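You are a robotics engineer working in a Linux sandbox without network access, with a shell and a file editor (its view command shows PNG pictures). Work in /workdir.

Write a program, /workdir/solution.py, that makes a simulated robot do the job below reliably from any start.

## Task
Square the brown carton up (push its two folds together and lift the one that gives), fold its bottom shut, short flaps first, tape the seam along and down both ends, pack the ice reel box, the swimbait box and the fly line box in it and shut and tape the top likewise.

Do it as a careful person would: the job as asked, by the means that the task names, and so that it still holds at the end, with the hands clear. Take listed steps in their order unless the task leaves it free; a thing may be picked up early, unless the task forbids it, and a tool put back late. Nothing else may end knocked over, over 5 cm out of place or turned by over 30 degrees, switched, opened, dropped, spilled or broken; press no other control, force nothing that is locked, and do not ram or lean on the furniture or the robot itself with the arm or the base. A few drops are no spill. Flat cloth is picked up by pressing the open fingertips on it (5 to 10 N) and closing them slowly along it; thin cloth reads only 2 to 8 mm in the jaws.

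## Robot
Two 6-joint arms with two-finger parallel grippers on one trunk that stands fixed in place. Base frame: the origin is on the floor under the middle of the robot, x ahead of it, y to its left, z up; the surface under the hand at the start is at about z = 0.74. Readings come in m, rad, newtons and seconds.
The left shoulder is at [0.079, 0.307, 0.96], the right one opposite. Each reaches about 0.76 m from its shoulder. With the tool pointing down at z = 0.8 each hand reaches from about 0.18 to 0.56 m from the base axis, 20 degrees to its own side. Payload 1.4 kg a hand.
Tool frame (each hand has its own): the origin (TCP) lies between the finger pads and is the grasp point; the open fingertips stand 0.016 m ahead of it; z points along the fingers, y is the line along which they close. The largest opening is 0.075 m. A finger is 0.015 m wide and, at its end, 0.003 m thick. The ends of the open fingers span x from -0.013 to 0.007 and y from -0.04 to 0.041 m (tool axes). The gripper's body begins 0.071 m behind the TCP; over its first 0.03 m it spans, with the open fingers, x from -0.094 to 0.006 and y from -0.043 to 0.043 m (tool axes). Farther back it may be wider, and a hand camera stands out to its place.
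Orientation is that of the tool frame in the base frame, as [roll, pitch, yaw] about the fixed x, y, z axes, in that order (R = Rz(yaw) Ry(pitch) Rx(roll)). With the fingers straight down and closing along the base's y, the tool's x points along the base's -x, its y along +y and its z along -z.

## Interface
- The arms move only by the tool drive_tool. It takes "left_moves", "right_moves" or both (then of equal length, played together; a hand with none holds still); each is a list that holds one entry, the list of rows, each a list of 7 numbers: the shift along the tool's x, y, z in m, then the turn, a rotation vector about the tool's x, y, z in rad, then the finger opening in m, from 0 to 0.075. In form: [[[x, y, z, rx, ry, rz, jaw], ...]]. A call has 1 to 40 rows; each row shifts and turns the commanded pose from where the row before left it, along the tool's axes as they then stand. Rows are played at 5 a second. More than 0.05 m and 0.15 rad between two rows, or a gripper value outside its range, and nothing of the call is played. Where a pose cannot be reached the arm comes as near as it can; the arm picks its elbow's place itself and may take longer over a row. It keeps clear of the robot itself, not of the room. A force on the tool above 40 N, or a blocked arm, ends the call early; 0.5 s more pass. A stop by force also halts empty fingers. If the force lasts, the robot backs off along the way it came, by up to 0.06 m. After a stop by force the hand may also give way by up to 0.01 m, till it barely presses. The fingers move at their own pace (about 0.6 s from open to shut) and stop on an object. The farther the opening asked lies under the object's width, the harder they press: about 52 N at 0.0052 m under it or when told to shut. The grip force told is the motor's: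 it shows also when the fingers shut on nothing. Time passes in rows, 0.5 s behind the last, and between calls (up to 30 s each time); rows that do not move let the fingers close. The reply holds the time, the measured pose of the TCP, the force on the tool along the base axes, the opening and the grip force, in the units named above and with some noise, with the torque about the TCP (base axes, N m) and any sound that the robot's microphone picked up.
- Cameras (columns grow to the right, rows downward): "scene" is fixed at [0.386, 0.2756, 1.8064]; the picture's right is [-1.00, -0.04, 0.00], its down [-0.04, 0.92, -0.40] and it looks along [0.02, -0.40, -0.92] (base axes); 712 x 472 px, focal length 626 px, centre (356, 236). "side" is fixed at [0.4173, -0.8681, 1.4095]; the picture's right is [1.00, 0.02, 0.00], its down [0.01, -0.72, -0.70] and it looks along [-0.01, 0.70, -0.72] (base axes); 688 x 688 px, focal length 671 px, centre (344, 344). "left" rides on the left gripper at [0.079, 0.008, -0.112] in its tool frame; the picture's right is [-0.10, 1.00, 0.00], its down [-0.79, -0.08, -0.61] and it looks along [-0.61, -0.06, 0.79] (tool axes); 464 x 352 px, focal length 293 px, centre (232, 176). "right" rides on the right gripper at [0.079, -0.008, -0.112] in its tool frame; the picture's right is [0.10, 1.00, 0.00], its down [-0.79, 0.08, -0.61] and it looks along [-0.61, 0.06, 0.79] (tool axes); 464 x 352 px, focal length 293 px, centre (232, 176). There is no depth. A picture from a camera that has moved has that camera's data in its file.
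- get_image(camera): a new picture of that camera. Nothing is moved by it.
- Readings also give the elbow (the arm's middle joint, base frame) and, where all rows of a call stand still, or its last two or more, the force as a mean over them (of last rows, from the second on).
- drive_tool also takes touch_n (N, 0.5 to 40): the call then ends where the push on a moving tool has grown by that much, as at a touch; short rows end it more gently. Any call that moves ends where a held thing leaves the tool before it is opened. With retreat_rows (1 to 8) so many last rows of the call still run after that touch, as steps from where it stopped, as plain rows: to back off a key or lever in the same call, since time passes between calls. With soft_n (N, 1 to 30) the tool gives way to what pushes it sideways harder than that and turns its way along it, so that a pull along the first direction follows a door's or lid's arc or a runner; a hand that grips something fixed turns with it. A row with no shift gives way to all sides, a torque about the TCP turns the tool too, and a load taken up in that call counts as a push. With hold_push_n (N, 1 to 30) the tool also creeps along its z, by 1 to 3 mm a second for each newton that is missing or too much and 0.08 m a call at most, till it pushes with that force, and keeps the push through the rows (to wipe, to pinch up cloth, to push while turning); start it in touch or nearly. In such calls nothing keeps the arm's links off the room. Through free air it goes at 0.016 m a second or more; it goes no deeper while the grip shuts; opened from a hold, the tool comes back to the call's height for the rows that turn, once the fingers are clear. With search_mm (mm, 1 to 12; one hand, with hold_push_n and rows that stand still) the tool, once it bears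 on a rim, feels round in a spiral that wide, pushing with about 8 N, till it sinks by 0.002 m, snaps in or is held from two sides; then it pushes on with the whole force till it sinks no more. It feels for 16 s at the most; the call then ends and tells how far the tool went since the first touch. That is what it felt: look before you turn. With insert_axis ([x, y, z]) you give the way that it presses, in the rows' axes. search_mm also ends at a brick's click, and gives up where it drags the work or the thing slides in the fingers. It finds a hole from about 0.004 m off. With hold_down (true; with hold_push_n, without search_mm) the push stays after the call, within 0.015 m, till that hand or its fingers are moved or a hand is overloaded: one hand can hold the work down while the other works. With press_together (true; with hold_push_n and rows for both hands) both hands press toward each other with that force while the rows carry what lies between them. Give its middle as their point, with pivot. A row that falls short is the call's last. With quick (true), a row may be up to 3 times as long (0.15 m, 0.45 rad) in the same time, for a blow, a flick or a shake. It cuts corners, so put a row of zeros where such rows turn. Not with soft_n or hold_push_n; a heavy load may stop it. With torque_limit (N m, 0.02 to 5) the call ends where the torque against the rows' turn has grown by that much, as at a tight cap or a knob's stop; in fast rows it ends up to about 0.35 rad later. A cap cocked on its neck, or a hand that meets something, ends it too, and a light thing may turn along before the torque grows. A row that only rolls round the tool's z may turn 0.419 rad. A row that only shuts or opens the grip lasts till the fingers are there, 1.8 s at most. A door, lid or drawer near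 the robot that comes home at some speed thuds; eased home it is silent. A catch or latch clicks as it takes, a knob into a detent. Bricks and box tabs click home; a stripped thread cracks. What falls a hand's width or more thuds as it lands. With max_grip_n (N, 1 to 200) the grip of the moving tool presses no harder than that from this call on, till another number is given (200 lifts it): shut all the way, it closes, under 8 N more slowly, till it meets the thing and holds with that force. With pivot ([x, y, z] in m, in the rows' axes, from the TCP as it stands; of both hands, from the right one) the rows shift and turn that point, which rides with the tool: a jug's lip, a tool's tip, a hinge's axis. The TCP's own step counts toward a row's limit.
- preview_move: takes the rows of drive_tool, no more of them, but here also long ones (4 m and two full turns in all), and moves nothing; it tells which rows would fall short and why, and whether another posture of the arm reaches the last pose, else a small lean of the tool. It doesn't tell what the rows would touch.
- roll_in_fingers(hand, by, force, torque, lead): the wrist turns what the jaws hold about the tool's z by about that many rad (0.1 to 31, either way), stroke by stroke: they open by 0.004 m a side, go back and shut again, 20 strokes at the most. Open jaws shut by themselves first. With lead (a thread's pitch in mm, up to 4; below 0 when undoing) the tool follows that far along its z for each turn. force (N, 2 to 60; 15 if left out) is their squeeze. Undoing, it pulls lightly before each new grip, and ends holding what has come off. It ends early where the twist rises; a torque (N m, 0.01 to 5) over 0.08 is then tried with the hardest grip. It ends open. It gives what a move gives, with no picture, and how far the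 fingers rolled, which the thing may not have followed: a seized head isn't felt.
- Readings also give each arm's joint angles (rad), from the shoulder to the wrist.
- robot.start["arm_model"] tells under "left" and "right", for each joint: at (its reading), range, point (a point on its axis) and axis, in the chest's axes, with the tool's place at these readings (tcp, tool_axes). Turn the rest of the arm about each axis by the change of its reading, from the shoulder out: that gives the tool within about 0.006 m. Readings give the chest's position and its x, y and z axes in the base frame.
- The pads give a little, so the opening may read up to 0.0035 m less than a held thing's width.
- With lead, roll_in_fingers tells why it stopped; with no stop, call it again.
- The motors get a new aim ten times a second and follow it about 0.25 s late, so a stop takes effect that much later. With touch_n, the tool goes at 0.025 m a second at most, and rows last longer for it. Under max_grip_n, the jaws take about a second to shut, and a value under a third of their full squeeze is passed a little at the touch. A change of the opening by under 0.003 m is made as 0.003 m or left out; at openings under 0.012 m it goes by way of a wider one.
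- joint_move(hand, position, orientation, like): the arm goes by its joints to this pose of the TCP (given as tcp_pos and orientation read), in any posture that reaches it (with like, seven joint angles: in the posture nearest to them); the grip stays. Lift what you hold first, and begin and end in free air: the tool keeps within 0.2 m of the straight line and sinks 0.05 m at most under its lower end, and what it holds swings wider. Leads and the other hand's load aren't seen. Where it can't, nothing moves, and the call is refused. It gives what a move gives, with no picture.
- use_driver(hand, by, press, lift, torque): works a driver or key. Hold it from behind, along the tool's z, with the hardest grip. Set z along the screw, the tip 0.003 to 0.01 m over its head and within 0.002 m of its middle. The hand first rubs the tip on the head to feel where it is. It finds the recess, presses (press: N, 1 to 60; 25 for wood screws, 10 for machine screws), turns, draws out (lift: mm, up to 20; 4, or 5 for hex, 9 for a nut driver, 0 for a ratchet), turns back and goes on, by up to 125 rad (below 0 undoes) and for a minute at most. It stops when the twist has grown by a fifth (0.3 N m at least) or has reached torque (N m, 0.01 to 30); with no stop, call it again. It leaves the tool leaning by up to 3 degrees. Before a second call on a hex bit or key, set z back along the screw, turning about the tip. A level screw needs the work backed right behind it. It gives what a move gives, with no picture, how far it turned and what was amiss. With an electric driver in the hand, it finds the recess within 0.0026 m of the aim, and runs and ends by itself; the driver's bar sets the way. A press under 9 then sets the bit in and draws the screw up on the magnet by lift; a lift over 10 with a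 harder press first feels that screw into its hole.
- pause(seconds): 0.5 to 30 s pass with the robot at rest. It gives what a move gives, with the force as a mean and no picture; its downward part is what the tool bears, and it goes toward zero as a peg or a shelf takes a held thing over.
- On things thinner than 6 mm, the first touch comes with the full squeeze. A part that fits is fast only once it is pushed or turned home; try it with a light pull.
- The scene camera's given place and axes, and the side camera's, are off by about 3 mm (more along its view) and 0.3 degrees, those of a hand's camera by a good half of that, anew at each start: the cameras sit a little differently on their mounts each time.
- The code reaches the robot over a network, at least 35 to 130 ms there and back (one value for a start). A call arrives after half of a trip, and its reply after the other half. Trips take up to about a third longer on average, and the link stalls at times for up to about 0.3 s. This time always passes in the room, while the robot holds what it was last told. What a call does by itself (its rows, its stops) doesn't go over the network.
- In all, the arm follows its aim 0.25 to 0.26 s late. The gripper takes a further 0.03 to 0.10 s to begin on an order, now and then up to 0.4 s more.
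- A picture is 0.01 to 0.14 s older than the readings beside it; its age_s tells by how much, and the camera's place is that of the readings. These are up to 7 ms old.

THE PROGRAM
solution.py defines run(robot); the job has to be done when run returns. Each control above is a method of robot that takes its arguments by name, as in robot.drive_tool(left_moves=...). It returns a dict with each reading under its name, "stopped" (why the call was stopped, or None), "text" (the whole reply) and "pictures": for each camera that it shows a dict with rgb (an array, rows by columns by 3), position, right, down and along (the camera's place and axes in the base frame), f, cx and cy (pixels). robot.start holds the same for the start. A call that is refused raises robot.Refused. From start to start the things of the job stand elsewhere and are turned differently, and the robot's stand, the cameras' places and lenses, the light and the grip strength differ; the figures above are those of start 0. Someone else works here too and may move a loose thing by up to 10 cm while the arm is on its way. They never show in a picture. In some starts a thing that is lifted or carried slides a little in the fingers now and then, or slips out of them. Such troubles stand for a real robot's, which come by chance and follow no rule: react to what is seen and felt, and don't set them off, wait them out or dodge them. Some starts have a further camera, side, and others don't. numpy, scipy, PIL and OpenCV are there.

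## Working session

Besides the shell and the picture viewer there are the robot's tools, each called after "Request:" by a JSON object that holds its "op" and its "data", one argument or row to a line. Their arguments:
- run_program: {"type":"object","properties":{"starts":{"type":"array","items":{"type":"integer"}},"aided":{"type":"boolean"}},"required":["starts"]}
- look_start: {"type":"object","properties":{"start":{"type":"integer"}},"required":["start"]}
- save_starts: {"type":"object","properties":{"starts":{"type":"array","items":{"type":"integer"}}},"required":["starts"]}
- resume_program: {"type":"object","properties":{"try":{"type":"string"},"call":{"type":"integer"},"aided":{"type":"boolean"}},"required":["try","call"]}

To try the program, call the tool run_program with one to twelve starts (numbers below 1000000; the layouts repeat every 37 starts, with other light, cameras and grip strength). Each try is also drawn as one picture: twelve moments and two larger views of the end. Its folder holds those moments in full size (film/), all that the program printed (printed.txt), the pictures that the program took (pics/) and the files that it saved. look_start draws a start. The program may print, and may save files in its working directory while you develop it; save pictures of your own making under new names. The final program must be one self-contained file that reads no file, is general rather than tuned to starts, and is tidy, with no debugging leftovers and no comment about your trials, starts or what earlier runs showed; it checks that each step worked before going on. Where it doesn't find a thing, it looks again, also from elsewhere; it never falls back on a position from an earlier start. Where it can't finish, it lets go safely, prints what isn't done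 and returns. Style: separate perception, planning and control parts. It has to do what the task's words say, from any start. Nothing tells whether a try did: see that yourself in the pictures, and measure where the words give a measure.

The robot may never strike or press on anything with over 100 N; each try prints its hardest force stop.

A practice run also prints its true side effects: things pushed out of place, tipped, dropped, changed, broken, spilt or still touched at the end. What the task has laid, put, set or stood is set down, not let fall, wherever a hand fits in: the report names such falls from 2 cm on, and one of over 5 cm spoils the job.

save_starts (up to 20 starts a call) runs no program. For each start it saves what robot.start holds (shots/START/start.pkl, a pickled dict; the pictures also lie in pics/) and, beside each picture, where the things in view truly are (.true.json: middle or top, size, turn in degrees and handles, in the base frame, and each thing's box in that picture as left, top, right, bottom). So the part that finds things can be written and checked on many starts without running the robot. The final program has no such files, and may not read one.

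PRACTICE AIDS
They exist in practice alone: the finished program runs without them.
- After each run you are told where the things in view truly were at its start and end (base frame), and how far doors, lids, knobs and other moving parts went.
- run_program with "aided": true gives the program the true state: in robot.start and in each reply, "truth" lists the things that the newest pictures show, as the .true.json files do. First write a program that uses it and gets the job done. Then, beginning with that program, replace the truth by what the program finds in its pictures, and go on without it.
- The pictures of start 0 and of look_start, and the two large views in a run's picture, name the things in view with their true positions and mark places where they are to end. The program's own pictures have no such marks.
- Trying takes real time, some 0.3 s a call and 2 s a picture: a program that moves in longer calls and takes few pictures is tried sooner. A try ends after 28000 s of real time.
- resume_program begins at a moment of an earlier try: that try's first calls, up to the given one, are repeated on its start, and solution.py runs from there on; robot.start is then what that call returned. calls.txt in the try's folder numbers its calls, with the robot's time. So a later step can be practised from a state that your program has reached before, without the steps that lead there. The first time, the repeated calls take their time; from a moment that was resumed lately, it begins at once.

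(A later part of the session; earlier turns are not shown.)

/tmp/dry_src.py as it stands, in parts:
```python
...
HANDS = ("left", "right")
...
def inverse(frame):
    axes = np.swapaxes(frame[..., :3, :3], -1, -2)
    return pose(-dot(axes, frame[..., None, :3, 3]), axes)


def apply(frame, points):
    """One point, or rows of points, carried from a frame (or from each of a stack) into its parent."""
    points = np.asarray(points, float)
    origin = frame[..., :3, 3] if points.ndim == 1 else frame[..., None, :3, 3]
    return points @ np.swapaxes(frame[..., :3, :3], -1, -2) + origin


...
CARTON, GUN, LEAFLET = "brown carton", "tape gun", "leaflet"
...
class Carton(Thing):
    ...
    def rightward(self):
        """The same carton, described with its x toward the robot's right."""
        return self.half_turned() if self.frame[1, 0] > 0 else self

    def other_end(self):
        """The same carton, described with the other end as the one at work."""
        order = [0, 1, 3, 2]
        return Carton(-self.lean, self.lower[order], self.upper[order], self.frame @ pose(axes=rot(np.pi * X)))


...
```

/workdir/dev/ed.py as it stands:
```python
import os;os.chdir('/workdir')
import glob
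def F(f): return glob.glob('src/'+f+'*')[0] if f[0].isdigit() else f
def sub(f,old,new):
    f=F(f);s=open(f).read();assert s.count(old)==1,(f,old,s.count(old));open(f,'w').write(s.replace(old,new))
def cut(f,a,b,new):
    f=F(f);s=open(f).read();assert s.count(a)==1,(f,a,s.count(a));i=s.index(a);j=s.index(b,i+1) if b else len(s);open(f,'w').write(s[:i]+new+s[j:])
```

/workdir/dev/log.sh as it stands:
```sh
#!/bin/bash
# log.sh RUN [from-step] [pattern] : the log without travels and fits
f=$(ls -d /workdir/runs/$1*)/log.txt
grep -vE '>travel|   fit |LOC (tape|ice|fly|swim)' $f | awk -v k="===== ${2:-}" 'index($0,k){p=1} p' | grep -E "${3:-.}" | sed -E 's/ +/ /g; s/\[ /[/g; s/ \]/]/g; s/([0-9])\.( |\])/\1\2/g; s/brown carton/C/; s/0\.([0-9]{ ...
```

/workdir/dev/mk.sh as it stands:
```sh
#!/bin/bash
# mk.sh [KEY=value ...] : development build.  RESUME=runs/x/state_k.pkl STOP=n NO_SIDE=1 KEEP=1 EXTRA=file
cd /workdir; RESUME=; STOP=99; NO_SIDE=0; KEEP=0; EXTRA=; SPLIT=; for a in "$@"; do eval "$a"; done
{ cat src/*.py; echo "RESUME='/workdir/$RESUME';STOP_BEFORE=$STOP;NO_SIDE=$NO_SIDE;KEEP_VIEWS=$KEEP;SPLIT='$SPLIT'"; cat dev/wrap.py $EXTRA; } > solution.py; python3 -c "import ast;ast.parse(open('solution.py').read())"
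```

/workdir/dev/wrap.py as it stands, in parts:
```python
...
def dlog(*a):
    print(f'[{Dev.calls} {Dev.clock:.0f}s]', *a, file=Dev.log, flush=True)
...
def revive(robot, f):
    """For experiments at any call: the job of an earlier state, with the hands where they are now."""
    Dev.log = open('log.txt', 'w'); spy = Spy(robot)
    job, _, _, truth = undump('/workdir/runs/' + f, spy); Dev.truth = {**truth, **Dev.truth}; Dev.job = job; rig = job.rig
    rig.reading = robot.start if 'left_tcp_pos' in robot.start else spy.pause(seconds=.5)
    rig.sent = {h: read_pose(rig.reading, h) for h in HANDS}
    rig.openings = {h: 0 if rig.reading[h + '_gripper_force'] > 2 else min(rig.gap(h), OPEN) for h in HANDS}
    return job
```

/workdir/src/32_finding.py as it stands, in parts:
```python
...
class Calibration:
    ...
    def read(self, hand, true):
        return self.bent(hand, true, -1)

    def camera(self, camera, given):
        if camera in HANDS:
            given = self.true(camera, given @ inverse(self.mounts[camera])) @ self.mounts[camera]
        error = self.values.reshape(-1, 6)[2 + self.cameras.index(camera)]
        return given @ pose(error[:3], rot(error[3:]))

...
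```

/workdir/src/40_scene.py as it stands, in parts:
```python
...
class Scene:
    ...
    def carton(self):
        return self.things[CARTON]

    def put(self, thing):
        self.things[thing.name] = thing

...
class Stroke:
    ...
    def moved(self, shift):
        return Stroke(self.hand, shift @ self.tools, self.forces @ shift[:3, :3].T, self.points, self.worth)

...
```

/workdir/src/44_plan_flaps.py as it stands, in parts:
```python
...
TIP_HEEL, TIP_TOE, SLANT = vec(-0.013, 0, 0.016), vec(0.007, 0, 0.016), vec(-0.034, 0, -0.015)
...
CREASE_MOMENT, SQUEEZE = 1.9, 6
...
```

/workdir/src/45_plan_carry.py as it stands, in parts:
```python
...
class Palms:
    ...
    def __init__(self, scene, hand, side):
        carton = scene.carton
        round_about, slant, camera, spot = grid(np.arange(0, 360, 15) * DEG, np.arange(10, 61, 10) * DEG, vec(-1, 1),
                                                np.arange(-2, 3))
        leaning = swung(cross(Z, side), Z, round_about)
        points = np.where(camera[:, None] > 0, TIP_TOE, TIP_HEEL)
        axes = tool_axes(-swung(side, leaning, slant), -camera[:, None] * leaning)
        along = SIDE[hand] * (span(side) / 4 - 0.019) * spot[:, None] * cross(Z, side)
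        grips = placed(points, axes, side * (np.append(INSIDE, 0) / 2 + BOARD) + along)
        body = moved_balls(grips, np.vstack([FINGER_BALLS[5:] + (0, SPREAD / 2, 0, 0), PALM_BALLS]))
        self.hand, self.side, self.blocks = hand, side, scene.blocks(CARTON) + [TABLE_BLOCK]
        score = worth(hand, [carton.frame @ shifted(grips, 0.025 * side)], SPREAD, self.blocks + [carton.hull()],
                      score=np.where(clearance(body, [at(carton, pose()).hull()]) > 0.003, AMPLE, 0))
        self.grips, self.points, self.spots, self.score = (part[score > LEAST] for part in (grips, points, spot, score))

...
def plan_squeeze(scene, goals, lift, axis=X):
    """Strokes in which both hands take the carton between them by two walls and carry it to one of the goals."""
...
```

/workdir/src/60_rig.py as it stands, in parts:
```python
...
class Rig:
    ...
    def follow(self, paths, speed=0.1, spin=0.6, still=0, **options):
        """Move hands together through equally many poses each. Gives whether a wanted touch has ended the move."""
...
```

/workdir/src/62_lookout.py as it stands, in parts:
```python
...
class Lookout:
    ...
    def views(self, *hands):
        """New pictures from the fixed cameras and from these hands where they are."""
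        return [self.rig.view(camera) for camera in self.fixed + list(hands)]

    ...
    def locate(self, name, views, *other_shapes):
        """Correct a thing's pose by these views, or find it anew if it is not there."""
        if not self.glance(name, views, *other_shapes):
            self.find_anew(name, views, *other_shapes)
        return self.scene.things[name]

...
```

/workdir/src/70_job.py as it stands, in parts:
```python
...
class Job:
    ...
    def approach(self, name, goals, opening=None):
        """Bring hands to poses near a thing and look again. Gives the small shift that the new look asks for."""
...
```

```bash
cd /workdir && W=330 dev/log.sh 057_start7 | grep -v "find C" | head -60; ls runs/057_start7 | grep snap | tr '\n' ' '
```

```text
[369 680s] ===== 8 turning the carton over real=1
[375 688s] LOC C (.408,-.171,.867,-34) [sc, si, le, ri] err[0 2.1 1] +1.0d lean3.5 up[0 0 0 0] w87 b 90 90? 90 90 t 0 0 1 0 @.454,-.112,.866 y145 t90
[376 690s] squeeze_carry:2430 | l[.506 -0.13 .869] e[10 6 -8] 2.9d F[5 3 -1] g40 | r[0.42 -.292 .878] e[-4 -4 -1] 1.3d F[-2 -4 0] g40 f1:bw-4 f2:lw+2 w87 b 90 90? 90 90 t 0 0 1 0 @.451,-.112,.866 y146 t90
[378 692s] squeeze_carry:2430 | l[.504 -.132 .871] e[24 11 -12] 6.5d F[6 10 0] g40 | r[0.42 -.291 .879] e[-11 -9 -9] 4.7d F[-6 -9 -1] g40 f1:bw-6 f2:lw+1 w87 b 90 90 90 90 t 0 0 1 0 @.451,-.112,.866 y146 t89
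[380 693s] squeeze_carry:2430 | l[0.5 -.122 .872] e[25 8 -11] 7.2d F[8 8 -1] g40 | r[.404 -.275 .879] e[-11 -9 -8] 4.8d F[-5 -9 -1] g40 f1:bw-4 w87 b 90 90 90 90 t 0 0 1 0 @.456,-.105,.866 y142 t89
[382 694s] squeeze_carry:2430 | l[.494 -.111 .871] e[24 7 -11] 7.3d F[10 7 -2] g40 | r[.389 -.258 0.88] e[-11 -7 -8] 4.6d F[-6 -10 -1] g40 f1:bw-4 w87? b 90 90? 90 90 t 0 0 1 0 @.461,-.099,.866 y138 t89
[384 695s] squeeze_carry:2430 | l[.488 -0.1 .871] e[25 6 -11] 7.6d F[8 6 0] g40 | r[.373 -.238 .879] e[-13 -4 -9] 4.8d F[-6 -8 0] g40 f0:bw-4 w87? b 90 90? 90 90 t 0 0 1 0 @.466,-.095,.866 y134 t89
[386 696s] squeeze_carry:2430 | l[.481 -.089 .873] e[24 5 -9] 7.3d F[7 6 0] g40 | r[.357 -0.22 .879] e[-15 -2 -9] 4.9d F[-7 -6 0] g40 f0:bw-5 w87? b 90 90 90 90 t 0 0? 1 0 @.468,-.092,.866 y131 t90
[388 697s] squeeze_carry:2430 | l[.483 -.086 .872] e[11 3 -5] 3.6d F[2 4 0] g40 | r[.356 -.219 .877] e[-8 0 -2] 2.1d F[-4 -4 -1] g40 f0:bw-5 w87? b 90 90 90 90 t 0 0? 1 0 @.468,-.092,.866 y130 t90
[390 699s] squeeze_carry:2430 | l[.492 -.072 .876] e[1 0 -1] 0.5d F[-2 1 0] g40 | r[.345 -.236 0.88] e[1 -1 1] 0.3d F[1 0 0] g40 w87? b 90 90 90 90 t 0 0? 1 0 @.466,-.094,.866 y131 t90
[397 703s] LOC C (.407,-.140,.867,-50) [ri, sc, si] err[1.2 2.4 1] -0.1d lean1.7 up[0 0 -1 0] w87? b 90 90? 90 90 t 0 0 1 0 @.466,-.094,.866 y131 t90
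[403 708s] LOC C (.407,-.140,.867,-50) [sc, si, le, ri] err[1.4 2.1 1] -0.3d lean1.8 up[0 0 -1 1] w87? b 90 90? 90 90 t 0 0? 1 0 @.466,-.094,.866 y131 t90
[404 711s] squeeze_carry:2430 | l[.489 -.097 .869] e[10 6 -8] 3.0d F[5 3 -1] g40 | r[.362 -.231 .877] e[-7 1 0] 1.8d F[-5 -4 2] g40 f0:bw-5 w87? b 90 90? 90 90 t 0 0? 1 0 @.467,-.094,.866 y130 t90
[406 712s] squeeze_carry:2430 | l[.487 -0.1 .872] e[23 7 -10] 6.6d F[9 8 -1] g40 | r[.364 -.231 .878] e[-13 1 -5] 4.2d F[-10 -8 -1] g40 f0:bw-4 w87? b 90 90? 90 90 t 0 0? 1 0 @.467,-.094,.866 y130 t90
[408 713s] squeeze_carry:2430 | l[.481 -.091 .871] e[23 6 -12] 6.8d F[7 8 -1] g40 | r[.356 -.222 .879] e[-14 0 -4] 4.6d F[-7 -8 -1] g40 f0:bw-5 w87? b 90 90? 90 90 t 0 0? 1 0 @.467,-.094,.866 y130 t90
[410 714s] squeeze_carry:2430 | l[.474 -.082 0.87] e[23 5 -13] 7.0d F[12 7 -1] g40 | r[.349 -.212 .879] e[-14 0 -4] 4.9d F[-8 -8 -1] g40 f0:bw-4 w87? b 90 90? 90 90 t 0 0? 1 0 @.468,-.093,.866 y130 t90
[412 715s] squeeze_carry:2430 | l[.468 -.073 0.87] e[24 5 -13] 7.2d F[10 7 0] g40 | r[.342 -.202 .879] e[-15 0 -5] 5.0d F[-8 -8 -1] g40 f0:bw-5 w87? b 90 90 90 90 t 0 0? 1 0 @.468,-.093,.866 y129 t90
[414 717s] squeeze_carry:2430 | l[0.46 -.063 0.87] e[22 5 -13] 7.0d F[10 6 0] g40 | r[.334 -.193 .879] e[-16 0 -5] 4.8d F[-8 -8 -1] g40 f0:bw-5 w87? b 90 90 90 90 t 0 0? 1 0 @.469,-.092,.866 y130 t90
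[416 718s] squeeze_carry:2430 | l[.463 -.061 0.87] e[11 3 -7] 3.7d F[6 3 -1] g40 | r[.333 -.191 .877] e[-8 1 0] 2.1d F[-5 -3 1] g40 f0:bw-6 w87? b 90 90 90 90 t 0 0? 1 0 @.469,-.092,.866 y129 t90
[418 719s] squeeze_carry:2430 | l[.472 -.047 .875] e[1 0 -2] 0.7d F[-2 1 0] g40 | r[.322 -.208 .878] e[0 0 1] 0.3d F[1 0 0] g40 w87? b 90 90 90 90 t 0 0? 1 0 @.468,-.093,.866 y129 t90
[425 723s] LOC C (.408,-.138,.867,-51) [ri, sc, si] err[0.6 2.6 1] +0.1d lean1.5 up[0 0 -1 0] w87? b 90 90 90 90 t 0 0? 1 0 @.468,-.093,.866 y129 t90
[431 728s] LOC C (.408,-.137,.867,-51) [sc, si, le, ri] err[0.7 3 1] +0.2d lean1.8 up[0 0 -1 0] w87? b 90 90 90 90 t 0 0? 1 0 @.468,-.093,.866 y129 t90
[432 730s] squeeze_carry:2430 | l[0.49 -.096 0.87] e[10 5 -8] 2.7d F[7 2 0] g40 | r[.361 -.228 .877] e[-8 1 0] 1.8d F[-5 -4 0] g40 f0:bw-5 w87? b 90 90 90 90 t 0 0? 1 0 @.467,-.092,.866 y129 t90
[434 732s] squeeze_carry:2430 | l[.489 -.099 .874] e[23 7 -9] 6.1d F[7 8 -1] g40 | r[.362 -.228 .878] e[-14 1 -5] 4.5d F[-10 -7 0] g40 f0:bw-4 w87? b 90 90 90 90 t 0 0? 1 0 @.468,-.092,.866 y129 t90
[436 733s] squeeze_carry:2430 | l[.482 -0.09 .871] e[23 6 -11] 6.7d F[11 8 -1] g40 | r[.355 -.219 .878] e[-15 1 -5] 4.8d F[-8 -8 -1] g40 f0:bw-4 w87? b 90 90 90 90 t 0 0? 1 0 @.468,-.092,.866 y129 t90
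[438 734s] squeeze_carry:2430 | l[.475 -.081 .871] e[24 5 -12] 6.8d F[12 6 -1] g40 | r[.348 -.209 .878] e[-16 2 -5] 5.2d F[-8 -8 0] g40 f0:bw-5 w87? b 90 90 90 90 t 0 0? 1 0 @.468,-.092,.866 y129 t90
[440 735s] squeeze_carry:2430 | l[.468 -.071 0.87] e[23 5 -12] 7.1d F[11 6 0] g40 | r[.342 -0.2 .878] e[-15 1 -5] 5.0d F[-8 -8 -1] g40 f0:bw-5 w87? b 90 90 90 90 t 0 0? 1 0 @.469,-.091,.866 y129 t90
[442 737s] squeeze_carry:2430 | l[.461 -.061 .871] e[23 6 -12] 6.8d F[10 7 -1] g40 | r[.335 -.191 .878] e[-16 2 -6] 5.2d F[-8 -9 0] g40 f0:bw-5 w87? b 90 90 90 90 t 0 0? 1 0 @.469,-.091,.866 y130 t90
[444 738s] squeeze_carry:2430 | l[.462 -.059 .869] e[11 3 -8] 3.5d F[5 2 -1] g40 | r[.334 -.192 .875] e[-8 0 -2] 2.4d F[-5 -3 1] g40 f0:bw-6 w87? b 90 90 90 90 t 0 0? 1 0 @.469,-.091,.866 y129 t90
[446 739s] squeeze_carry:2430 | l[.471 -.047 .877] e[0 -1 -1] 0.7d F[-1 0 1] g40 | r[.323 -.208 .878] e[0 0 1] 0.4d F[1 0 -1] g40 w87? b 90 90 90 90 t 0 0? 1 0 @.467,-.091,.866 y130 t90
[453 743s] LOC C (.408,-.136,.867,-50) [ri, sc, si] err[0.8 2.6 1] +0.2d lean1.6 up[0 0 -1 0] w87? b 90 90 90 90 t 0 0? 1 0 @.467,-.091,.866 y130 t90
[459 754s] LOC C (.408,-.135,.867,-51) [sc, si, le, ri] err[1.9 3.3 1] -0.5d lean1.8 up[0 0 -1 0] w87 b 90 90 90 90 t 0 0 1? 0 @.467,-.091,.866 y130 t90
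[460 756s] squeeze_carry:2430 | l[.322 -.035 .874] e[1 8 -2] 2.7d F[-9 9 5] g40 f0:rw+1 | r[.478 -.242 .873] e[12 -8 -4] 4.5d F[9 -10 -1] g40 f1:lw0 w87 b 90 90 90 90 t 0 0 1? 0 @.475,-.078,.867 y133 t90
[462 758s] squeeze_carry:2430 | l[.322 -.028 .876] e[1 24 -25] 8.0d F[-8 10 -3] g40 f0:rw-1 | r[.472 -.237 0.89] e[13 -9 -6] 5.2d F[8 -11 0] g40 f1:lw-1 w87 b 90 90 90 90 t 0 0 1? -1 @.473,-.083,.872 y129 t90
[464 760s] squeeze_carry:2430 | l[.333 .001 .917] e[-9 18 -34] 8.0d F[-6 9 -3] g40 f0:rw+0 f0:rbf+1 | r[.459 -.222 .911] e[12 -11 -12] 7.2d F[7 -11 0] g40 f1:lw-1 w87 b 90 90 90 90 t 0 0 1? -1 @.466,-.072,.866 y123 t90
[466 762s] squeeze_carry:2430 | l[.358 .032 .933] e[-9 14 -21] 6.1d F[-5 12 -1] g40 f0:bbf+3 f1:rw+1 f1:rbf+2 | r[.441 -.206 .913] e[9 -12 -13] 6.2d F[3 -11 -1] g40 f1:fbf+2 f1:lw-3 f1:lbf-1 w87 b 90 90 90 90 t 0 0 1? -1 @.475,-.061,.871 y111 t90
[468 764s] squeeze_carry:2430 | l[.389 0.05 .925] e[-2 3 10] 2.1d F[-6 22 18] g39 f1:rw-1 f1:rbf+1 | r[.427 -.196 .884] e[6 -22 -18] 8.6d F[2 -19 0] g40 f1:lw-4 w87 b 90 90 90 90 t 0 0 1? -2 @.488,-.061,.866 y103 t90
[470 766s] squeeze_carry:2430 | l[.408 .083 .838] e[-4 12 -10] 4.4d F[-3 12 3] g40 f0:rw-2 f0:rtf+1 | r[.408 -0.17 .845] e[-5 -17 -12] 6.0d F[-3 -14 0] g40 f1:lw-4 f1:ltf+3 w87 b 90 90 90 90 t 0 0 1? -1 @.490,-.048,.866 y93 t90
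[472 767s] squeeze_carry:2430 | l[.406 .083 .833] e[-5 5 6] 4.1d F[-3 8 5] g40 f0:rw-2 f0:rtf-1 | r[.405 -.172 .831] e[-5 -10 -5] 3.7d F[0 -7 1] g40 f1:lw-1 f1:ltf-2 w87 b 90 90 90 90 t 0 0 1? 0 @.489,-.048,.866 y92 t90
[474 769s] squeeze_carry:2430 | l[.411 .102 .825] e[0 0 -2] 0.4d F[-2 -1 0] g40 | r[.409 -.189 .836] e[-2 -2 0] 0.8d F[0 1 0] g40 w87 b 90 90 90 90 t 0 0 1? 0 @.489,-.049,.866 y92 t90
[481 775s] LOC C (.456,-.044,.818,-90) [ri, sc, si] err[-33.3 11 28.8] -2.4d lean4.4 up[0 0 -1 0] w87 b 90 90 90 90 t 0 0 1 0 @.489,-.049,.866 y92 t90
[487 784s] LOC C (.435,-.048,.818,-91) [sc, si, le, ri] err[-53.6 -1.2 29.2] -3.2d lean-1.7 up[0 0 -1 0] w87 b 90 90 90 90 t 0 0 1 0 @.489,-.049,.866 y92 t90
PRINT trying again: the C is not where it was
[488 788s] withdraw:2100 | l[.418 0.14 .906] e[2 0 -1] 0.7d F[1 -1 0] g40 w87 b 90 90 90 90 t 0 0 1 0 @.489,-.049,.866 y92 t90
[489 791s] withdraw:2100 | r[.387 -.254 .857] e[0 1 0] 0.4d F[1 1 -1] g40 w87 b 90 90 90 90 t 0 0 1 0 @.489,-.049,.866 y92 t90
[493 797s] LOC C (.456,-.038,.825,-90) [sc, si] err[-33.2 26.5 34.5] -2.5d lean11.9 up[0 0 -1 0] w87 b 90? 90 90? 90? t -0? 0 1? -0? @.489,-.049,.866 y92 t90
[493 797s] find ice reel box 10 32 0.31 2
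[498 807s] FOUND C (.413,-.047,.792,-88) err[0.4 2.1 -73.6] +0.1d lean-2.3 up[0 -1 0 0] w87? b 90 90? 90 90 t 0 -0? 1 0 @.489,-.049,.866 y92 t90
[498 807s] LOC C (.413,-.047,.792,-88) [sc, si, le] err[0.4 2.1 -73.6] +0.1d lean-2.3 up[0 -1 0 0] w87? b 90 90? 90 90 t 0 -0? 1 0 @.489,-.049,.866 y92 t90
PRINT trying again: the C is not where it was
[501 818s] LOC C (.412,-.047,.792,-88) [sc, si] err[-0.7 1.3 -73.6] +0.1d lean-2.7 up[0 -2 -1 0] w87? b 90? 90? 90? 90? t -0? -0? 1? -0? @.489,-.049,.866 y92 t90
[501 818s] find ice reel box 11 34 0.32 2
[509 830s] LOC C (.414,-.048,.792,-86) [sc, si, le, ri] err[1.9 0.1 -73.6] +1.3d lean-4.7 up[-3 0 1 -3] w87 b 90 90? 90 90 t 0 0 1 0 @.489,-.049,.866 y92 t90
[510 832s] squeeze_carry:2430 | l[.434 .083 .797] e[1 3 -4] 1.3d F[1 9 0] g40 f0:rw+1 f0:rtf-2 | r[.449 -.171 .804] e[-2 -8 -6] 1.4d F[1 -8 -1] g40 f1:ltf-2 w87 b 90 90? 90 90 t 5 1 1 0 @.492,-.047,.866 y94 t90
[512 833s] squeeze_carry:2430 | l[.436 .076 0.8] e[2 3 -9] 1.8d F[1 5 -1] g40 f0:rw+1 f0:rtf-1 | r[0.45 -.162 0.81] e[-2 -6 -7] 2.1d F[3 -4 -2] g40 f1:ltf-2 w87 b 90 90? 90 90 t 23 1 1 0 @.481,-.037,.903 y91 t94
[514 835s] squeeze_carry:2430 | l[.424 .071 .841] e[1 -1 -3] 1.4d F[1 0 0] g40 | r[.435 -.158 .854] e[1 -1 -1] 0.6d F[1 -1 -1] g40 w87 b 90 90? 90 90 t 8 1 1 1 @.217,-.019,.902 y90 t156
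[516 837s] squeeze_carry:2430 | l[0.41 .069 .863] e[1 -1 -2] 1.0d F[1 0 -1] g40 f10:rtf+3 f9:ftf-1 | r[.414 -0.16 .873] e[1 0 -1] 0.7d F[2 0 -1] g40 w87 b 90 90? 90 90 t 8 1 1 1 @.271,-.028,.895 y101 t180
[518 839s] squeeze_carry:2430 | l[.394 .068 .866] e[1 -1 -2] 1.2d F[1 0 1] g40 f5:ftf+1 | r[.393 -.161 .872] e[3 0 -2] 0.7d F[1 0 0] g40 w87 b 90 90? 90 90 t 8 1 1 1 @.255,-.038,.895 y109 t180
[520 841s] squeeze_carry:2430 | l[.398 .066 .886] e[22 -1 33] 9.1d F[6 5 16] g38 f2:rbf?-4 f8:ftf-2 | r[.372 -.162 .853] e[2 1 1] 0.3d F[0 0 0] g40 w87 b 90 90? 90 90 t 8 1 2 2 @.250,-.044,.897 y110 t178
[522 842s] squeeze_carry:2430 | l[.401 .071 .884] e[18 -4 32] 9.0d F[3 -3 15] g38 f2:rbf?+0 f8:ftf-2 | r[.378 -.169 .854] e[0 0 0] 0.4d F[0 0 -1] g40 w87 b 90 90? 90 90 t 8 1 2 3 @.253,-.043,.898 y110 t177
snap_0376.png snap_0378.png snap_0380.png snap_0382.png snap_0384.png snap_0386.png snap_0388.png snap_0390.png snap_0404.png snap_0406.png snap_0408.png snap_0410.png snap_0412.png snap_0414.png snap_0416.png snap_0418.png snap_0432.png snap_0434.png snap_0436.png snap_0438.png snap_0440.png snap_0442.png snap_0444.png snap_0446.png snap_0460.png snap_0462.png snap_0464.png snap_0466.png snap_0468.png snap_0470.png snap_0472.png snap_0474.png snap_0510.png snap_0512.png snap_0514.png snap_0516.png snap_0518.png snap_0520.png snap_0522.png snap_0524.png snap_0539.png snap_0541.png snap_0543.png snap_0545.png snap_0547.png snap_0549.png snap_0551.png snap_0553.png snap_0571.png snap_0573.png snap_0575.png snap_0577.png snap_0579.png snap_0581.png snap_0583.png snap_0585.png snap_0599.png snap_0601.png snap_0603.png snap_0605.png snap_0607.png snap_0609.png snap_0611.png snap_0613.png snap_0627.png snap_0629.png snap_0631.png snap_0633.png snap_0635.png snap_0637.png snap_0639.png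 snap_0641.png snap_0660.png snap_0662.png snap_0664.png snap_0666.png snap_0668.png snap_0670.png snap_0672.png snap_0674.png snap_0688.png snap_0690.png snap_0692.png snap_0694.png snap_0696.png snap_0698.png snap_0700.png snap_0702.png snap_0716.png snap_0718.png snap_0720.png snap_0722.png snap_0724.png snap_0726.png snap_0728.png snap_0730.png snap_0749.png snap_0751.png snap_0753.png snap_0755.png snap_0757.png snap_0759.png snap_0761.png snap_0763.png snap_0777.png snap_0779.png snap_0781.png snap_0783.png snap_0785.png snap_0787.png snap_0789.png snap_0791.png snap_0805.png snap_0807.png snap_0809.png snap_0811.png snap_0813.png snap_0815.png snap_0817.png snap_0819.png 
```

```bash
cd /workdir && cat > exp/q1.py <<'EOF'
def run(robot):
    global SQUEEZE
    job = revive(robot, '057_start7/state_8.pkl'); rig, scene = job.rig, job.scene
    scene.put(scene.carton.other_end().rightward())
    for opening, force, speed in ((0.04, 6, .03), (0, 6, .03), (0.075, 6, .03), (0.04, 2.5, .03), (0.04, 6, .15)):
        dlog('#### opening', opening, 'force', force, 'speed', speed)
        c = scene.carton; SQUEEZE = force
        strokes, goal = plan_squeeze(scene, [c.frame], 0.03, Y)
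        shift = job.approach(CARTON, {s.hand: s.tools[0] for s in strokes}, opening)
        st = [s.moved(shift) for s in strokes]
        dlog('axes', [(s.tools[1][:3, :3].T @ scene.carton.frame[:3, :3]).round(2).tolist() for s in st], [s.points[0] for s in st], [apply(inverse(scene.carton.frame) @ s.tools[1], s.points[0]) for s in st])
        aims = {s.hand: s.aims() for s in st}
        for ks, sp in (([0, 1, 2], .04), ([3], speed), ([3], .04), ([-3], speed), ([-2, -1], .04)):
            rig.follow({h: [a[k] for k in ks] for h, a in aims.items()}, sp, still=3)
        job.lookout.locate(CARTON, job.lookout.views(*HANDS))
EOF
dev/mk.sh EXTRA=exp/q1.py
```

```text
(no output)
```

Request:
{"op": "resume_program", "data": {
  "try": "055_start7",
  "call": 367,
  "aided": true
}}

```text
start 7: the program ran to its end; ended at 753 s after 75 calls; force stops 0; side effects: none; picture: runs/058_start7/film.png
truly, at the start (base frame, m): ice reel box middle [0.281, 0.12, 0.76], turned 81.0 degrees; brown carton inside top [0.281, -0.25, 0.818], turned -47.0 degrees; swimbait box middle [0.391, 0.06, 0.755], turned -91.0 degrees; fly line box middle [0.483, 0.015, 0.757], turned 31.0 degrees; brown carton back wall middle [0.416, -0.329, 0.751], turned to 178.0 degrees (shut 90.0, open 0.0); brown carton back bottom flap middle [0.351, -0.39, 0.751], turned to 0.0 degrees (shut 90.0, open 0.0); brown carton right wall middle [0.44, -0.355, 0.744], turned to 2.0 degrees (shut 90.0, open 0.0); brown carton right bottom flap middle [0.378, -0.413, 0.744], turned to -0.0 degrees (shut 90.0, open 0.0); brown carton back top flap middle [0.481, -0.268, 0.751], turned to 0.0 degrees (shut 90.0, open 0.0); brown carton front bottom flap middle [0.249, -0.28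, 0.742], turned to 0.0 degrees (shut 90.0, open 0.0); brown carton left wall middle [0.29, -0.194, 0.748], turned to 2.0 degrees (shut 90.0, open 0.0); brown carton right top flap middle [0.502, -0.296, 0.744], turned to -0.0 degrees (shut 90.0, open 0.0); brown carton left bottom flap middle [0.228, -0.252, 0.748], turned to 0.0 degrees (shut 90.0, open 0.0); brown carton front top flap middle [0.378, -0.159, 0.742], turned to 0.0 degrees (shut 90.0, open 0.0); brown carton left top flap middle [0.352, -0.136, 0.748], turned to 0.0 degrees (shut 90.0, open 0.0); red tape gun middle [0.364, -0.596, 0.769], turned 10.0 degrees
truly, at the end (base frame, m): brown carton middle [0.441, -0.127, 0.866], turned 143.0 degrees; ice reel box middle [0.322, 0.246, 0.76], turned -158.0 degrees; brown carton inside top [0.395, -0.188, 0.911], turned 143.0 degrees; swimbait box middle [0.447, 0.243, 0.755], turned -92.0 degrees; fly line box middle [0.546, 0.218, 0.757], turned 91.0 degrees; brown carton back wall middle [0.344, -0.246, 0.866], turned to 92.6 degrees (shut 90.0, open 0.0); brown carton front bottom flap middle [0.418, -0.157, 0.917], turned to 90.2 degrees (shut 90.0, open 0.0); brown carton back bottom flap middle [0.367, -0.215, 0.917], turned to 90.2 degrees (shut 90.0, open 0.0); brown carton back top flap middle [0.344, -0.245, 0.778], turned to 0.3 degrees (shut 90.0, open 0.0); brown carton front top flap middle [0.441, -0.127, 0.778], turned to 0.5 degrees (shut 90.0, open 0.0); brown carton right bottom flap middle [0.333, -0.143, 0.913], turned to 89.9 degrees (shut 90.0, open 0.0); brown carton left bottom flap middle [0.452, -0.229, 0.913], turned to 90.0 degrees (shut 90.0, open 0.0); brown carton right wall middle [0.303, -0.119, 0.866], turned to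 87.4 degrees (shut 90.0, open 0.0); brown carton left wall middle [0.482, -0.253, 0.866], turned to 87.4 degrees (shut 90.0, open 0.0); brown carton right top flap middle [0.303, -0.119, 0.782], turned to 0.0 degrees (shut 90.0, open 0.0); brown carton left top flap middle [0.482, -0.253, 0.782], turned to -0.0 degrees (shut 90.0, open 0.0)
truly, parts that move: brown carton back wall turns from 90 (shut) to 0 (open) degrees: 178 at the start, 92.6 to 178 on the way, 92.6 at the end; brown carton back bottom flap turns from 90 (shut) to 0 (open) degrees: 0 at the start, 0 to 90.3 on the way, 90.2 at the end; brown carton right wall turns from 90 (shut) to 0 (open) degrees: 2 at the start, 2 to 87.4 on the way, 87.4 at the end; brown carton right bottom flap turns from 90 (shut) to 0 (open) degrees: -0 at the start, -0 to 90 on the way, 89.9 at the end; brown carton back top flap turns from 90 (shut) to 0 (open) degrees: 0 at the start, 0 to 0.5 on the way, 0.3 at the end; brown carton front bottom flap turns from 90 (shut) to 0 (open) degrees: 0 at the start, 0 to 90.3 on the way, 90.2 at the end; brown carton left wall turns from 90 (shut) to 0 (open) degrees: 2 at the start, 2 to 87.4 on the way, 87.4 at the end; brown carton right top flap turns from 90 (shut) to 0 (open) degrees: -0 at the start, -0 to -0 on the way, 0 at the end
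```

```bash
cd /workdir && W=330 dev/log.sh 058_start7 | grep -v "find C\|LOC" | sed 's/w87.* @/@/' | head -50
```

```text
(no output)
```

```bash
cd /workdir && W=330 dev/log.sh 058_start7 | grep -v "find C\|LOC" | sed 's/w87.* @/@/' | head -50; cat dev/log.sh
```

```text
#!/bin/bash
# log.sh RUN [from-step] [pattern] : the log without travels and fits
f=$(ls -d /workdir/runs/$1*)/log.txt
grep -vE '>travel|   fit |LOC (tape|ice|fly|swim)' $f | awk -v k="===== ${2:-}" 'index($0,k){p=1} p' | grep -E "${3:-.}" | sed -E 's/ +/ /g; s/\[ /[/g; s/ \]/]/g; s/([0-9])\.( |\])/\1\2/g; s/brown carton/C/; s/0\.([0-9]{3})/.\1/g; s/-0( |\])/0\1/g'"; s/'//g" | cut -c1-${W:-230}
```

```bash
cd /workdir && sed -i 's/index($0,k){p=1} p/index($0,k)||k=="===== "{p=1} p/' dev/log.sh; W=330 dev/log.sh 058_start7 | grep -v "find C\|LOC" | sed 's/w87.* @/@/' | head -50
```

```text
[0 678s] #### opening 0.04 force 6 speed 0.03
[6 686s] axes [[[-0.38, 0.64, -0.66], [-0.87, -0.0, 0.5], [0.32, 0.77, 0.56]], [[-0.22, 0.5, 0.84], [-0.97, -0.0, -0.26], [-0.13, -0.87, 0.48]]] [array([-.013, 0 , .016]), array([.007, 0 , .016])] [array([0 , -.079, 0]), array([0 , .079, 0])]
[7 690s] run:2810 | l[.453 -.095 .881] e[16 9 -9] 4.2d F[6 12 0] g40 | r[.356 -.249 .878] e[-10 -8 -10] 4.7d F[-7 -10 0] g40 f0:bw-4 @.453,-.113,.866 y145 t90
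[8 692s] run:2810 | l[.453 -.095 .908] e[16 9 -12] 4.3d F[8 11 0] g40 f1:fbf+1 | r[.357 -.249 .906] e[-10 -9 -12] 4.9d F[-7 -10 -1] g40 f0:bw-4 f0:bbf0 @.453,-.113,.866 y145 t90
[9 693s] run:2810 | l[.453 -.095 .909] e[16 9 -11] 4.3d F[8 11 0] g40 f1:fbf+1 | r[.357 -.249 .906] e[-10 -9 -12] 4.9d F[-8 -10 -1] g40 f0:bw-4 f0:bbf-1 @.453,-.113,.866 y145 t90
[10 695s] run:2810 | l[.453 -.095 .883] e[16 8 -7] 4.3d F[8 10 0] g40 | r[.356 -.249 .877] e[-11 -9 -11] 5.2d F[-7 -10 0] g40 f0:bw-4 @.453,-.113,.866 y145 t90
[11 698s] run:2810 | l[.462 -.076 .885] e[0 1 0] 0.3d F[-2 0 -1] g40 | r[.347 -.266 0.88] e[0 1 0] 0.4d F[0 2 0] g40 @.452,-.114,.866 y145 t90
[15 698s] #### opening 0 force 6 speed 0.03
[21 700s] axes [[[-0.38, 0.64, -0.66], [-0.87, -0.0, 0.5], [0.32, 0.77, 0.56]], [[-0.22, 0.5, 0.84], [-0.97, -0.0, -0.26], [-0.13, -0.87, 0.48]]] [array([-.013, 0 , .016]), array([.007, 0 , .016])] [array([0 , -.079, 0]), array([0 , .079, 0])]
[22 704s] run:2810 | l[0.45 -.098 0.88] e[15 10 -10] 3.7d F[8 10 0] g0 | r[.353 -.251 .877] e[-11 -7 -11] 5.1d F[-7 -10 0] g0 f0:bw-4 @.450,-.115,.866 y146 t90
[23 706s] run:2810 | l[.451 -.098 .909] e[16 9 -11] 3.8d F[7 10 0] g0 | r[.354 -.252 .905] e[-9 -9 -13] 5.4d F[-7 -10 -1] g0 f0:bw-4 f2:bbf+0 @.450,-.115,.866 y146 t90
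[24 707s] run:2810 | l[.451 -.098 .909] e[16 9 -11] 3.8d F[8 10 -1] g0 | r[.354 -.252 .905] e[-9 -9 -13] 5.3d F[-6 -10 -1] g0 f0:bw-4 f2:bbf+1 @.450,-.115,.866 y146 t90
[25 709s] run:2810 | l[.451 -.099 .884] e[15 9 -6] 4.0d F[8 11 0] g0 | r[.354 -.252 .876] e[-10 -9 -12] 5.4d F[-6 -11 0] g0 f0:bw-4 @.449,-.115,.867 y146 t90
[26 712s] run:2810 | l[.461 -.081 .885] e[1 0 0] 0.4d F[-1 2 -1] g0 | r[.343 -.267 0.88] e[1 2 -1] 0.4d F[0 1 -1] g0 @.450,-.116,.866 y146 t90
[30 712s] #### opening .075 force 6 speed 0.03
[36 715s] axes [[[-0.38, 0.64, -0.66], [-0.87, -0.0, 0.5], [0.32, 0.77, 0.56]], [[0.0, 0.5, 0.87], [-1.0, -0.0, -0.0], [-0.0, -0.87, 0.5]]] [array([-.013, 0 , .016]), array([.007, 0 , .016])] [array([0 , -.078, 0]), array([0 , .078, 0])]
[37 718s] run:2810 | l[.447 -.099 .879] e[15 9 -11] 4.1d F[9 10 0] g75 | r[0.35 -.253 .877] e[-9 -11 -13] 5.3d F[-8 -10 0] g75 f0:bw-5 @.449,-.119,.866 y144 t89
[38 720s] run:2810 | l[.447 -0.1 .906] e[15 9 -14] 4.5d F[6 10 -2] g75 f1:fbf-1 | r[.352 -.252 .908] e[-7 -10 -12] 4.7d F[-6 -9 2] g75 f0:bw-5 @.448,-.121,.866 y145 t83
[39 722s] run:2810 | l[.447 -0.1 .906] e[15 9 -14] 4.6d F[6 8 -2] g75 f1:fbf-1 | r[.352 -.252 .908] e[-7 -10 -11] 4.7d F[-6 -9 0] g75 f0:bw-5 @.448,-.120,.866 y145 t82
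[40 724s] run:2810 | l[.449 -.104 .897] e[17 5 7] 5.9d F[8 12 5] g75 f1:fbf-2 | r[.346 -.253 .874] e[-13 -11 -16] 6.5d F[-8 -12 1] g75 f0:bw-5 @.448,-.121,.866 y144 t87
[41 726s] run:2810 | l[.457 -.083 .886] e[-1 -1 2] 1.1d F[-3 1 0] g75 | r[0.34 -.269 .881] e[1 1 0] 0.5d F[0 0 0] g75 @.446,-.121,.866 y144 t90
[45 726s] #### opening 0.04 force 2.5 speed 0.03
[51 729s] axes [[[-0.38, 0.64, -0.66], [-0.87, -0.0, 0.5], [0.32, 0.77, 0.56]], [[-0.22, 0.5, 0.84], [-0.97, -0.0, -0.26], [-0.13, -0.87, 0.48]]] [array([-.013, 0 , .016]), array([.007, 0 , .016])] [array([0 , -.078, 0]), array([0 , .078, 0])]
[52 732s] run:2810 | l[.446 -.104 .879] e[11 7 -8] 2.7d F[7 7 0] g40 | r[.345 -.257 .876] e[-8 -4 -7] 3.1d F[-5 -8 -1] g40 f0:bw-5 @.445,-.123,.866 y144 t89
[53 734s] run:2810 | l[.447 -.105 .907] e[12 6 -10] 3.0d F[5 7 0] g40 | r[.345 -.257 .906] e[-7 -5 -8] 3.1d F[-5 -6 0] g40 f0:bw-4 f0:bbf-1 @.445,-.123,.866 y143 t90
[54 736s] run:2810 | l[.447 -.105 .907] e[12 6 -10] 3.1d F[5 7 -1] g40 | r[.345 -.257 .906] e[-7 -5 -8] 3.1d F[-6 -7 0] g40 f0:bw-4 f0:bbf-1 @.445,-.123,.866 y143 t90
[55 738s] run:2810 | l[.446 -.105 .882] e[12 6 -5] 3.0d F[6 7 0] g40 | r[.345 -.257 .877] e[-8 -5 -7] 3.3d F[-6 -6 1] g40 f0:bw-5 @.445,-.123,.866 y143 t90
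[56 740s] run:2810 | l[.455 -.089 .885] e[0 0 0] 0.5d F[-2 2 1] g40 | r[.336 -.275 .881] e[1 0 0] 0.6d F[0 1 1] g40 @.444,-.124,.866 y144 t90
[60 740s] #### opening 0.04 force 6 speed 0.15
[66 743s] axes [[[-0.38, 0.64, -0.66], [-0.87, -0.0, 0.5], [0.32, 0.77, 0.56]], [[-0.22, 0.5, 0.84], [-0.97, -0.0, -0.26], [-0.13, -0.87, 0.48]]] [array([-.013, 0 , .016]), array([.007, 0 , .016])] [array([0 , -.079, 0]), array([0 , .078, 0])]
[67 746s] run:2810 | l[.444 -.108 .882] e[17 9 -8] 4.3d F[7 10 -1] g40 | r[.343 -.258 .877] e[-10 -7 -11] 4.9d F[-7 -12 0] g40 f0:bw-5 @.443,-.125,.866 y143 t89
[68 748s] run:2810 | l[.443 -.109 .908] e[16 8 -12] 4.3d F[8 10 -1] g40 f1:fbf+1 | r[.342 -.259 .905] e[-11 -8 -13] 4.9d F[-8 -9 -1] g40 f0:bw-4 f0:bbf+0 @.442,-.126,.866 y143 t90
[69 749s] run:2810 | l[.443 -.109 .908] e[16 8 -12] 4.2d F[9 10 0] g40 f1:fbf+1 | r[.342 -.259 .905] e[-11 -8 -13] 4.9d F[-8 -8 -2] g40 f0:bw-4 f0:bbf+0 @.442,-.126,.866 y143 t90
[70 750s] run:2810 | l[.443 -.109 .883] e[17 8 -7] 4.3d F[7 10 0] g40 | r[.343 -0.26 .876] e[-11 -8 -12] 5.3d F[-9 -11 1] g40 f0:bw-5 @.442,-.126,.866 y143 t89
[71 753s] run:2810 | l[.453 -0.09 .885] e[1 1 1] 0.2d F[-2 1 0] g40 | r[.333 -.277 .881] e[0 0 1] 0.6d F[0 1 1] g40 @.441,-.127,.866 y143 t90
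```

```bash
cd /workdir && cat > /tmp/e.py <<'EOF'
exec(open('/workdir/dev/ed.py').read())
sub('45','points = np.where(camera[:, None] > 0, TIP_TOE, TIP_HEEL)','points = np.where(camera[:, None] > 0, TIP_HEEL, TIP_TOE)')
EOF
python3 /tmp/e.py; cat > exp/q2.py <<'EOF'
def run(robot):
    global SQUEEZE
    job = revive(robot, STATEF); rig, scene = job.rig, job.scene
    scene.put(scene.carton.rightward())
    for opening, force, speed in VARS:
        dlog('#### opening', opening, 'force', force, 'speed', speed)
        c = scene.carton; SQUEEZE = force
        strokes, goal = plan_squeeze(scene, [c.frame], 0.025, Y)
        shift = job.approach(CARTON, {s.hand: s.tools[0] for s in strokes}, opening)
        st = [s.moved(shift) for s in strokes]
        dlog('axes', [(s.tools[1][:3, :3].T @ scene.carton.frame[:3, :3]).round(2).tolist() for s in st], [s.points[0] for s in st])
        aims = {s.hand: s.aims() for s in st}
        for ks, sp in (([0, 1, 2], .04), ([3], speed), ([-3], speed), ([-2, -1], .04)):
            rig.follow({h: [a[k] for k in ks] for h, a in aims.items()}, sp, still=0)
        job.lookout.locate(CARTON, job.lookout.views(*HANDS))
STATEF='045_start0/state_5.pkl'; VARS=((0.04, 4, .03), (0, 4, .03),(0.04, 4, .15))
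EOF
dev/mk.sh EXTRA=exp/q2.py
```

```text
(no output)
```

Request:
{"op": "resume_program", "data": {
  "try": "045_start0",
  "call": 124,
  "aided": true
}}

```text
start 0: the program crashed; ended at 229 s after 1 calls; force stops 0; side effects: none; picture: runs/059_start0/film.png
truly, at the start (base frame, m): brown carton middle [0.421, -0.241, 0.742], turned -97.0 degrees; ice reel box middle [0.646, 0.127, 0.76], turned -164.0 degrees; brown carton inside top [0.376, -0.236, 0.818], turned -97.0 degrees; swimbait box middle [0.503, 0.061, 0.755], turned -95.0 degrees; fly line box middle [0.344, -0.005, 0.757], turned 53.0 degrees; brown carton front bottom flap middle [0.332, -0.231, 0.742], turned to 0.0 degrees (shut 90.0, open 0.0); brown carton left bottom flap middle [0.34, -0.196, 0.748], turned to 0.0 degrees (shut 90.0, open 0.0); brown carton back bottom flap middle [0.315, -0.38, 0.751], turned to 0.0 degrees (shut 90.0, open 0.0); brown carton left wall middle [0.425, -0.206, 0.748], turned to 2.0 degrees (shut 90.0, open 0.0); brown carton right bottom flap middle [0.314, -0.415, 0.744], turned to -0.0 degrees (shut 90.0, open 0.0); brown carton back wall middle [0.403, -0.39, 0.751], turned to 178.0 degrees (shut 90.0, open 0.0); brown carton right wall middle [0.399, -0.425, 0.744], turned to 2.0 degrees (shut 90.0, open 0.0); brown carton left top flap middle [0.509, -0.216, 0.748], turned to 0.0 degrees (shut 90.0, open 0.0); brown carton front top flap middle [0.509, -0.252, 0.742], turned to 0.0 degrees (shut 90.0, open 0.0); brown carton back top flap middle [0.491, -0.401, 0.751], turned to 0.0 degrees (shut 90.0, open 0.0); brown carton right top flap middle [0.483, -0.435, 0.744], turned to -0.0 degrees (shut 90.0, open 0.0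)
truly, at the end (base frame, m): brown carton middle [0.433, -0.171, 0.866], turned 126.0 degrees; ice reel box middle [0.646, 0.127, 0.76], turned -164.0 degrees; brown carton inside top [0.37, -0.216, 0.911], turned 126.0 degrees; swimbait box middle [0.445, 0.225, 0.755], turned -36.0 degrees; fly line box middle [0.314, 0.25, 0.757], turned 82.0 degrees; brown carton back bottom flap middle [0.29, -0.23, 0.955], turned to -0.4 degrees (shut 90.0, open 0.0); brown carton front bottom flap middle [0.433, -0.171, 0.955], turned to 0.0 degrees (shut 90.0, open 0.0); brown carton front top flap middle [0.432, -0.172, 0.778], turned to 0.5 degrees (shut 90.0, open 0.0); brown carton left bottom flap middle [0.426, -0.291, 0.951], turned to 1.4 degrees (shut 90.0, open 0.0); brown carton left wall middle [0.426, -0.291, 0.866], turned to 76.0 degrees (shut 90.0, open 0.0); brown carton back wall middle [0.29, -0.23, 0.866], turned to 104.0 degrees (shut 90.0, open 0.0); brown carton left top flap middle [0.426, -0.291, 0.782], turned to 0.0 degrees (shut 90.0, open 0.0); brown carton right wall middle [0.296, -0.11, 0.866], turned to 76.0 degrees (shut 90.0, open 0.0); brown carton right bottom flap middle [0.296, -0.11, 0.951], turned to 0.0 degrees (shut 90.0, open 0.0); brown carton right top flap middle [0.296, -0.11, 0.782], turned to 0.1 degrees (shut 90.0, open 0.0); brown carton back top flap middle [0.29, -0.23, 0.778], turned to -0.4 degrees (shut 90.0, open 0.0)
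truly, parts that move: brown carton front bottom flap turns from 90 (shut) to 0 (open) degrees: 0 at the start, 0 to 0 on the way, 0 at the end; brown carton left bottom flap turns from 90 (shut) to 0 (open) degrees: 0 at the start, -2.2 to 2.4 on the way, 1.4 at the end; brown carton back bottom flap turns from 90 (shut) to 0 (open) degrees: 0 at the start, -0.4 to 0 on the way, -0.4 at the end; brown carton left wall turns from 90 (shut) to 0 (open) degrees: 2 at the start, 2 to 135 on the way, 76 at the end; brown carton right bottom flap turns from 90 (shut) to 0 (open) degrees: -0 at the start, -0 to -0 on the way, 0 at the end; brown carton back wall turns from 90 (shut) to 0 (open) degrees: 178 at the start, 45 to 178 on the way, 104 at the end; brown carton right wall turns from 90 (shut) to 0 (open) degrees: 2 at the start, 2 to 135 on the way, 76 at the end; brown carton left top flap turns from 90 (shut) to 0 (open) degrees: 0 at the start, 0 to 0 on the way, 0 at the end
Traceback (most recent call last):
  File "solution.py", line 2805, in run
    shift = job.approach(CARTON, {s.hand: s.tools[0] for s in strokes}, opening)
  File "solution.py", line 2303, in approach
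    self.rig.travel(hand, goal, opening[hand] if isinstance(opening, dict) else opening)
    ~~~~~~~~~~~~~~~^^^^^^^^^^^^^^^^^^^^^^^^^^^^^^^^^^^^^^^^^^^^^^^^^^^^^^^^^^^^^^^^^^^^^
  File "solution.py", line 2071, in travel
    self.follow({hand: thinned(self.at(hand), path, speed * ROW_TIME, spin * ROW_TIME)}, speed, spin, still=1)
    ~~~~~~~~~~~^^^^^^^^^^^^^^^^^^^^^^^^^^^^^^^^^^^^^^^^^^^^^^^^^^^^^^^^^^^^^^^^^^^^^^^^^^^^^^^^^^^^^^^^^^^^^^^
  File "solution.py", line 2712, in f
    if who not in SPLIT.split(',') or n < 4 or 'travel' in caller(): return _follow(s, paths, *a, **k)
                                                                            ~~~~~~~^^^^^^^^^^^^^^^^^^^
  File "solution.py", line 2677, in f
    r = old(s, *a, **k); after(s, r, *a, **k); return r
  File "solution.py", line 2010, in follow
    trouble = self.call(self.robot.drive_tool, **moves, **options)
  File "solution.py", line 2028, in call
    self.fallen |= {self.release(hand) for hand in list(self.held) if self.gap(hand) < 0.012}
    ^^^^^^^^^^^
AttributeError: 'Rig' object has no attribute 'fallen'
```

```bash
cd /workdir && W=330 dev/log.sh 059_start0 | grep -v "find C\|LOC" | sed 's/ b .* @/ @/' | head -50
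```

```text
[0 224s] #### opening 0.04 force 4 speed 0.03
```

```bash
cd /workdir && sed -i 's/Dev.job = job; rig = job.rig$/Dev.job = job; rig = job.rig; rig.__dict__.setdefault("fallen", set())/' dev/wrap.py && dev/mk.sh EXTRA=exp/q2.py
```

```text
(no output)
```

Request:
{"op": "resume_program", "data": {
  "try": "045_start0",
  "call": 124,
  "aided": true
}}

```text
start 0: the program ran to its end; ended at 264 s after 42 calls; force stops 0; side effects: none; picture: runs/060_start0/film.png
truly, at the start (base frame, m): brown carton middle [0.421, -0.241, 0.742], turned -97.0 degrees; ice reel box middle [0.646, 0.127, 0.76], turned -164.0 degrees; brown carton inside top [0.376, -0.236, 0.818], turned -97.0 degrees; swimbait box middle [0.503, 0.061, 0.755], turned -95.0 degrees; fly line box middle [0.344, -0.005, 0.757], turned 53.0 degrees; brown carton front bottom flap middle [0.332, -0.231, 0.742], turned to 0.0 degrees (shut 90.0, open 0.0); brown carton left bottom flap middle [0.34, -0.196, 0.748], turned to 0.0 degrees (shut 90.0, open 0.0); brown carton back bottom flap middle [0.315, -0.38, 0.751], turned to 0.0 degrees (shut 90.0, open 0.0); brown carton left wall middle [0.425, -0.206, 0.748], turned to 2.0 degrees (shut 90.0, open 0.0); brown carton right bottom flap middle [0.314, -0.415, 0.744], turned to -0.0 degrees (shut 90.0, open 0.0); brown carton back wall middle [0.403, -0.39, 0.751], turned to 178.0 degrees (shut 90.0, open 0.0); brown carton right wall middle [0.399, -0.425, 0.744], turned to 2.0 degrees (shut 90.0, open 0.0); brown carton left top flap middle [0.509, -0.216, 0.748], turned to 0.0 degrees (shut 90.0, open 0.0); brown carton front top flap middle [0.509, -0.252, 0.742], turned to 0.0 degrees (shut 90.0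, open 0.0); brown carton back top flap middle [0.491, -0.401, 0.751], turned to 0.0 degrees (shut 90.0, open 0.0); brown carton right top flap middle [0.483, -0.435, 0.744], turned to -0.0 degrees (shut 90.0, open 0.0)
truly, at the end (base frame, m): brown carton middle [0.432, -0.172, 0.866], turned 126.0 degrees; ice reel box middle [0.646, 0.127, 0.76], turned -164.0 degrees; brown carton inside top [0.37, -0.217, 0.911], turned 126.0 degrees; swimbait box middle [0.445, 0.225, 0.755], turned -36.0 degrees; fly line box middle [0.314, 0.25, 0.757], turned 82.0 degrees; brown carton back wall middle [0.29, -0.23, 0.866], turned to 104.0 degrees (shut 90.0, open 0.0); brown carton front bottom flap middle [0.432, -0.172, 0.955], turned to 0.0 degrees (shut 90.0, open 0.0); brown carton front top flap middle [0.432, -0.172, 0.778], turned to 0.3 degrees (shut 90.0, open 0.0); brown carton back bottom flap middle [0.29, -0.23, 0.955], turned to -0.4 degrees (shut 90.0, open 0.0); brown carton back top flap middle [0.29, -0.23, 0.778], turned to -0.2 degrees (shut 90.0, open 0.0); brown carton left wall middle [0.426, -0.292, 0.866], turned to 76.0 degrees (shut 90.0, open 0.0); brown carton left bottom flap middle [0.426, -0.291, 0.951], turned to 1.4 degrees (shut 90.0, open 0.0); brown carton left top flap middle [0.426, -0.292, 0.782], turned to 0.0 degrees (shut 90.0, open 0.0); brown carton right wall middle [0.296, -0.11, 0.866], turned to 76.0 degrees (shut 90.0, open 0.0); brown carton right bottom flap middle [0.296, -0.11, 0.951], turned to 0.0 degrees (shut 90.0, open 0.0); brown carton right top flap middle [0.296, -0.11, 0.782], turned to 0.1 degrees (shut 90.0, open 0.0)
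truly, parts that move: brown carton front bottom flap turns from 90 (shut) to 0 (open) degrees: 0 at the start, 0 to 0 on the way, 0 at the end; brown carton left bottom flap turns from 90 (shut) to 0 (open) degrees: 0 at the start, 0 to 1.4 on the way, 1.4 at the end; brown carton back bottom flap turns from 90 (shut) to 0 (open) degrees: 0 at the start, -0.4 to 0 on the way, -0.4 at the end; brown carton left wall turns from 90 (shut) to 0 (open) degrees: 2 at the start, 2 to 76 on the way, 76 at the end; brown carton right bottom flap turns from 90 (shut) to 0 (open) degrees: -0 at the start, -0 to -0 on the way, 0 at the end; brown carton back wall turns from 90 (shut) to 0 (open) degrees: 178 at the start, 104 to 178 on the way, 104 at the end; brown carton right wall turns from 90 (shut) to 0 (open) degrees: 2 at the start, 2 to 76 on the way, 76 at the end; brown carton left top flap turns from 90 (shut) to 0 (open) degrees: 0 at the start, 0 to 0 on the way, 0 at the end
```

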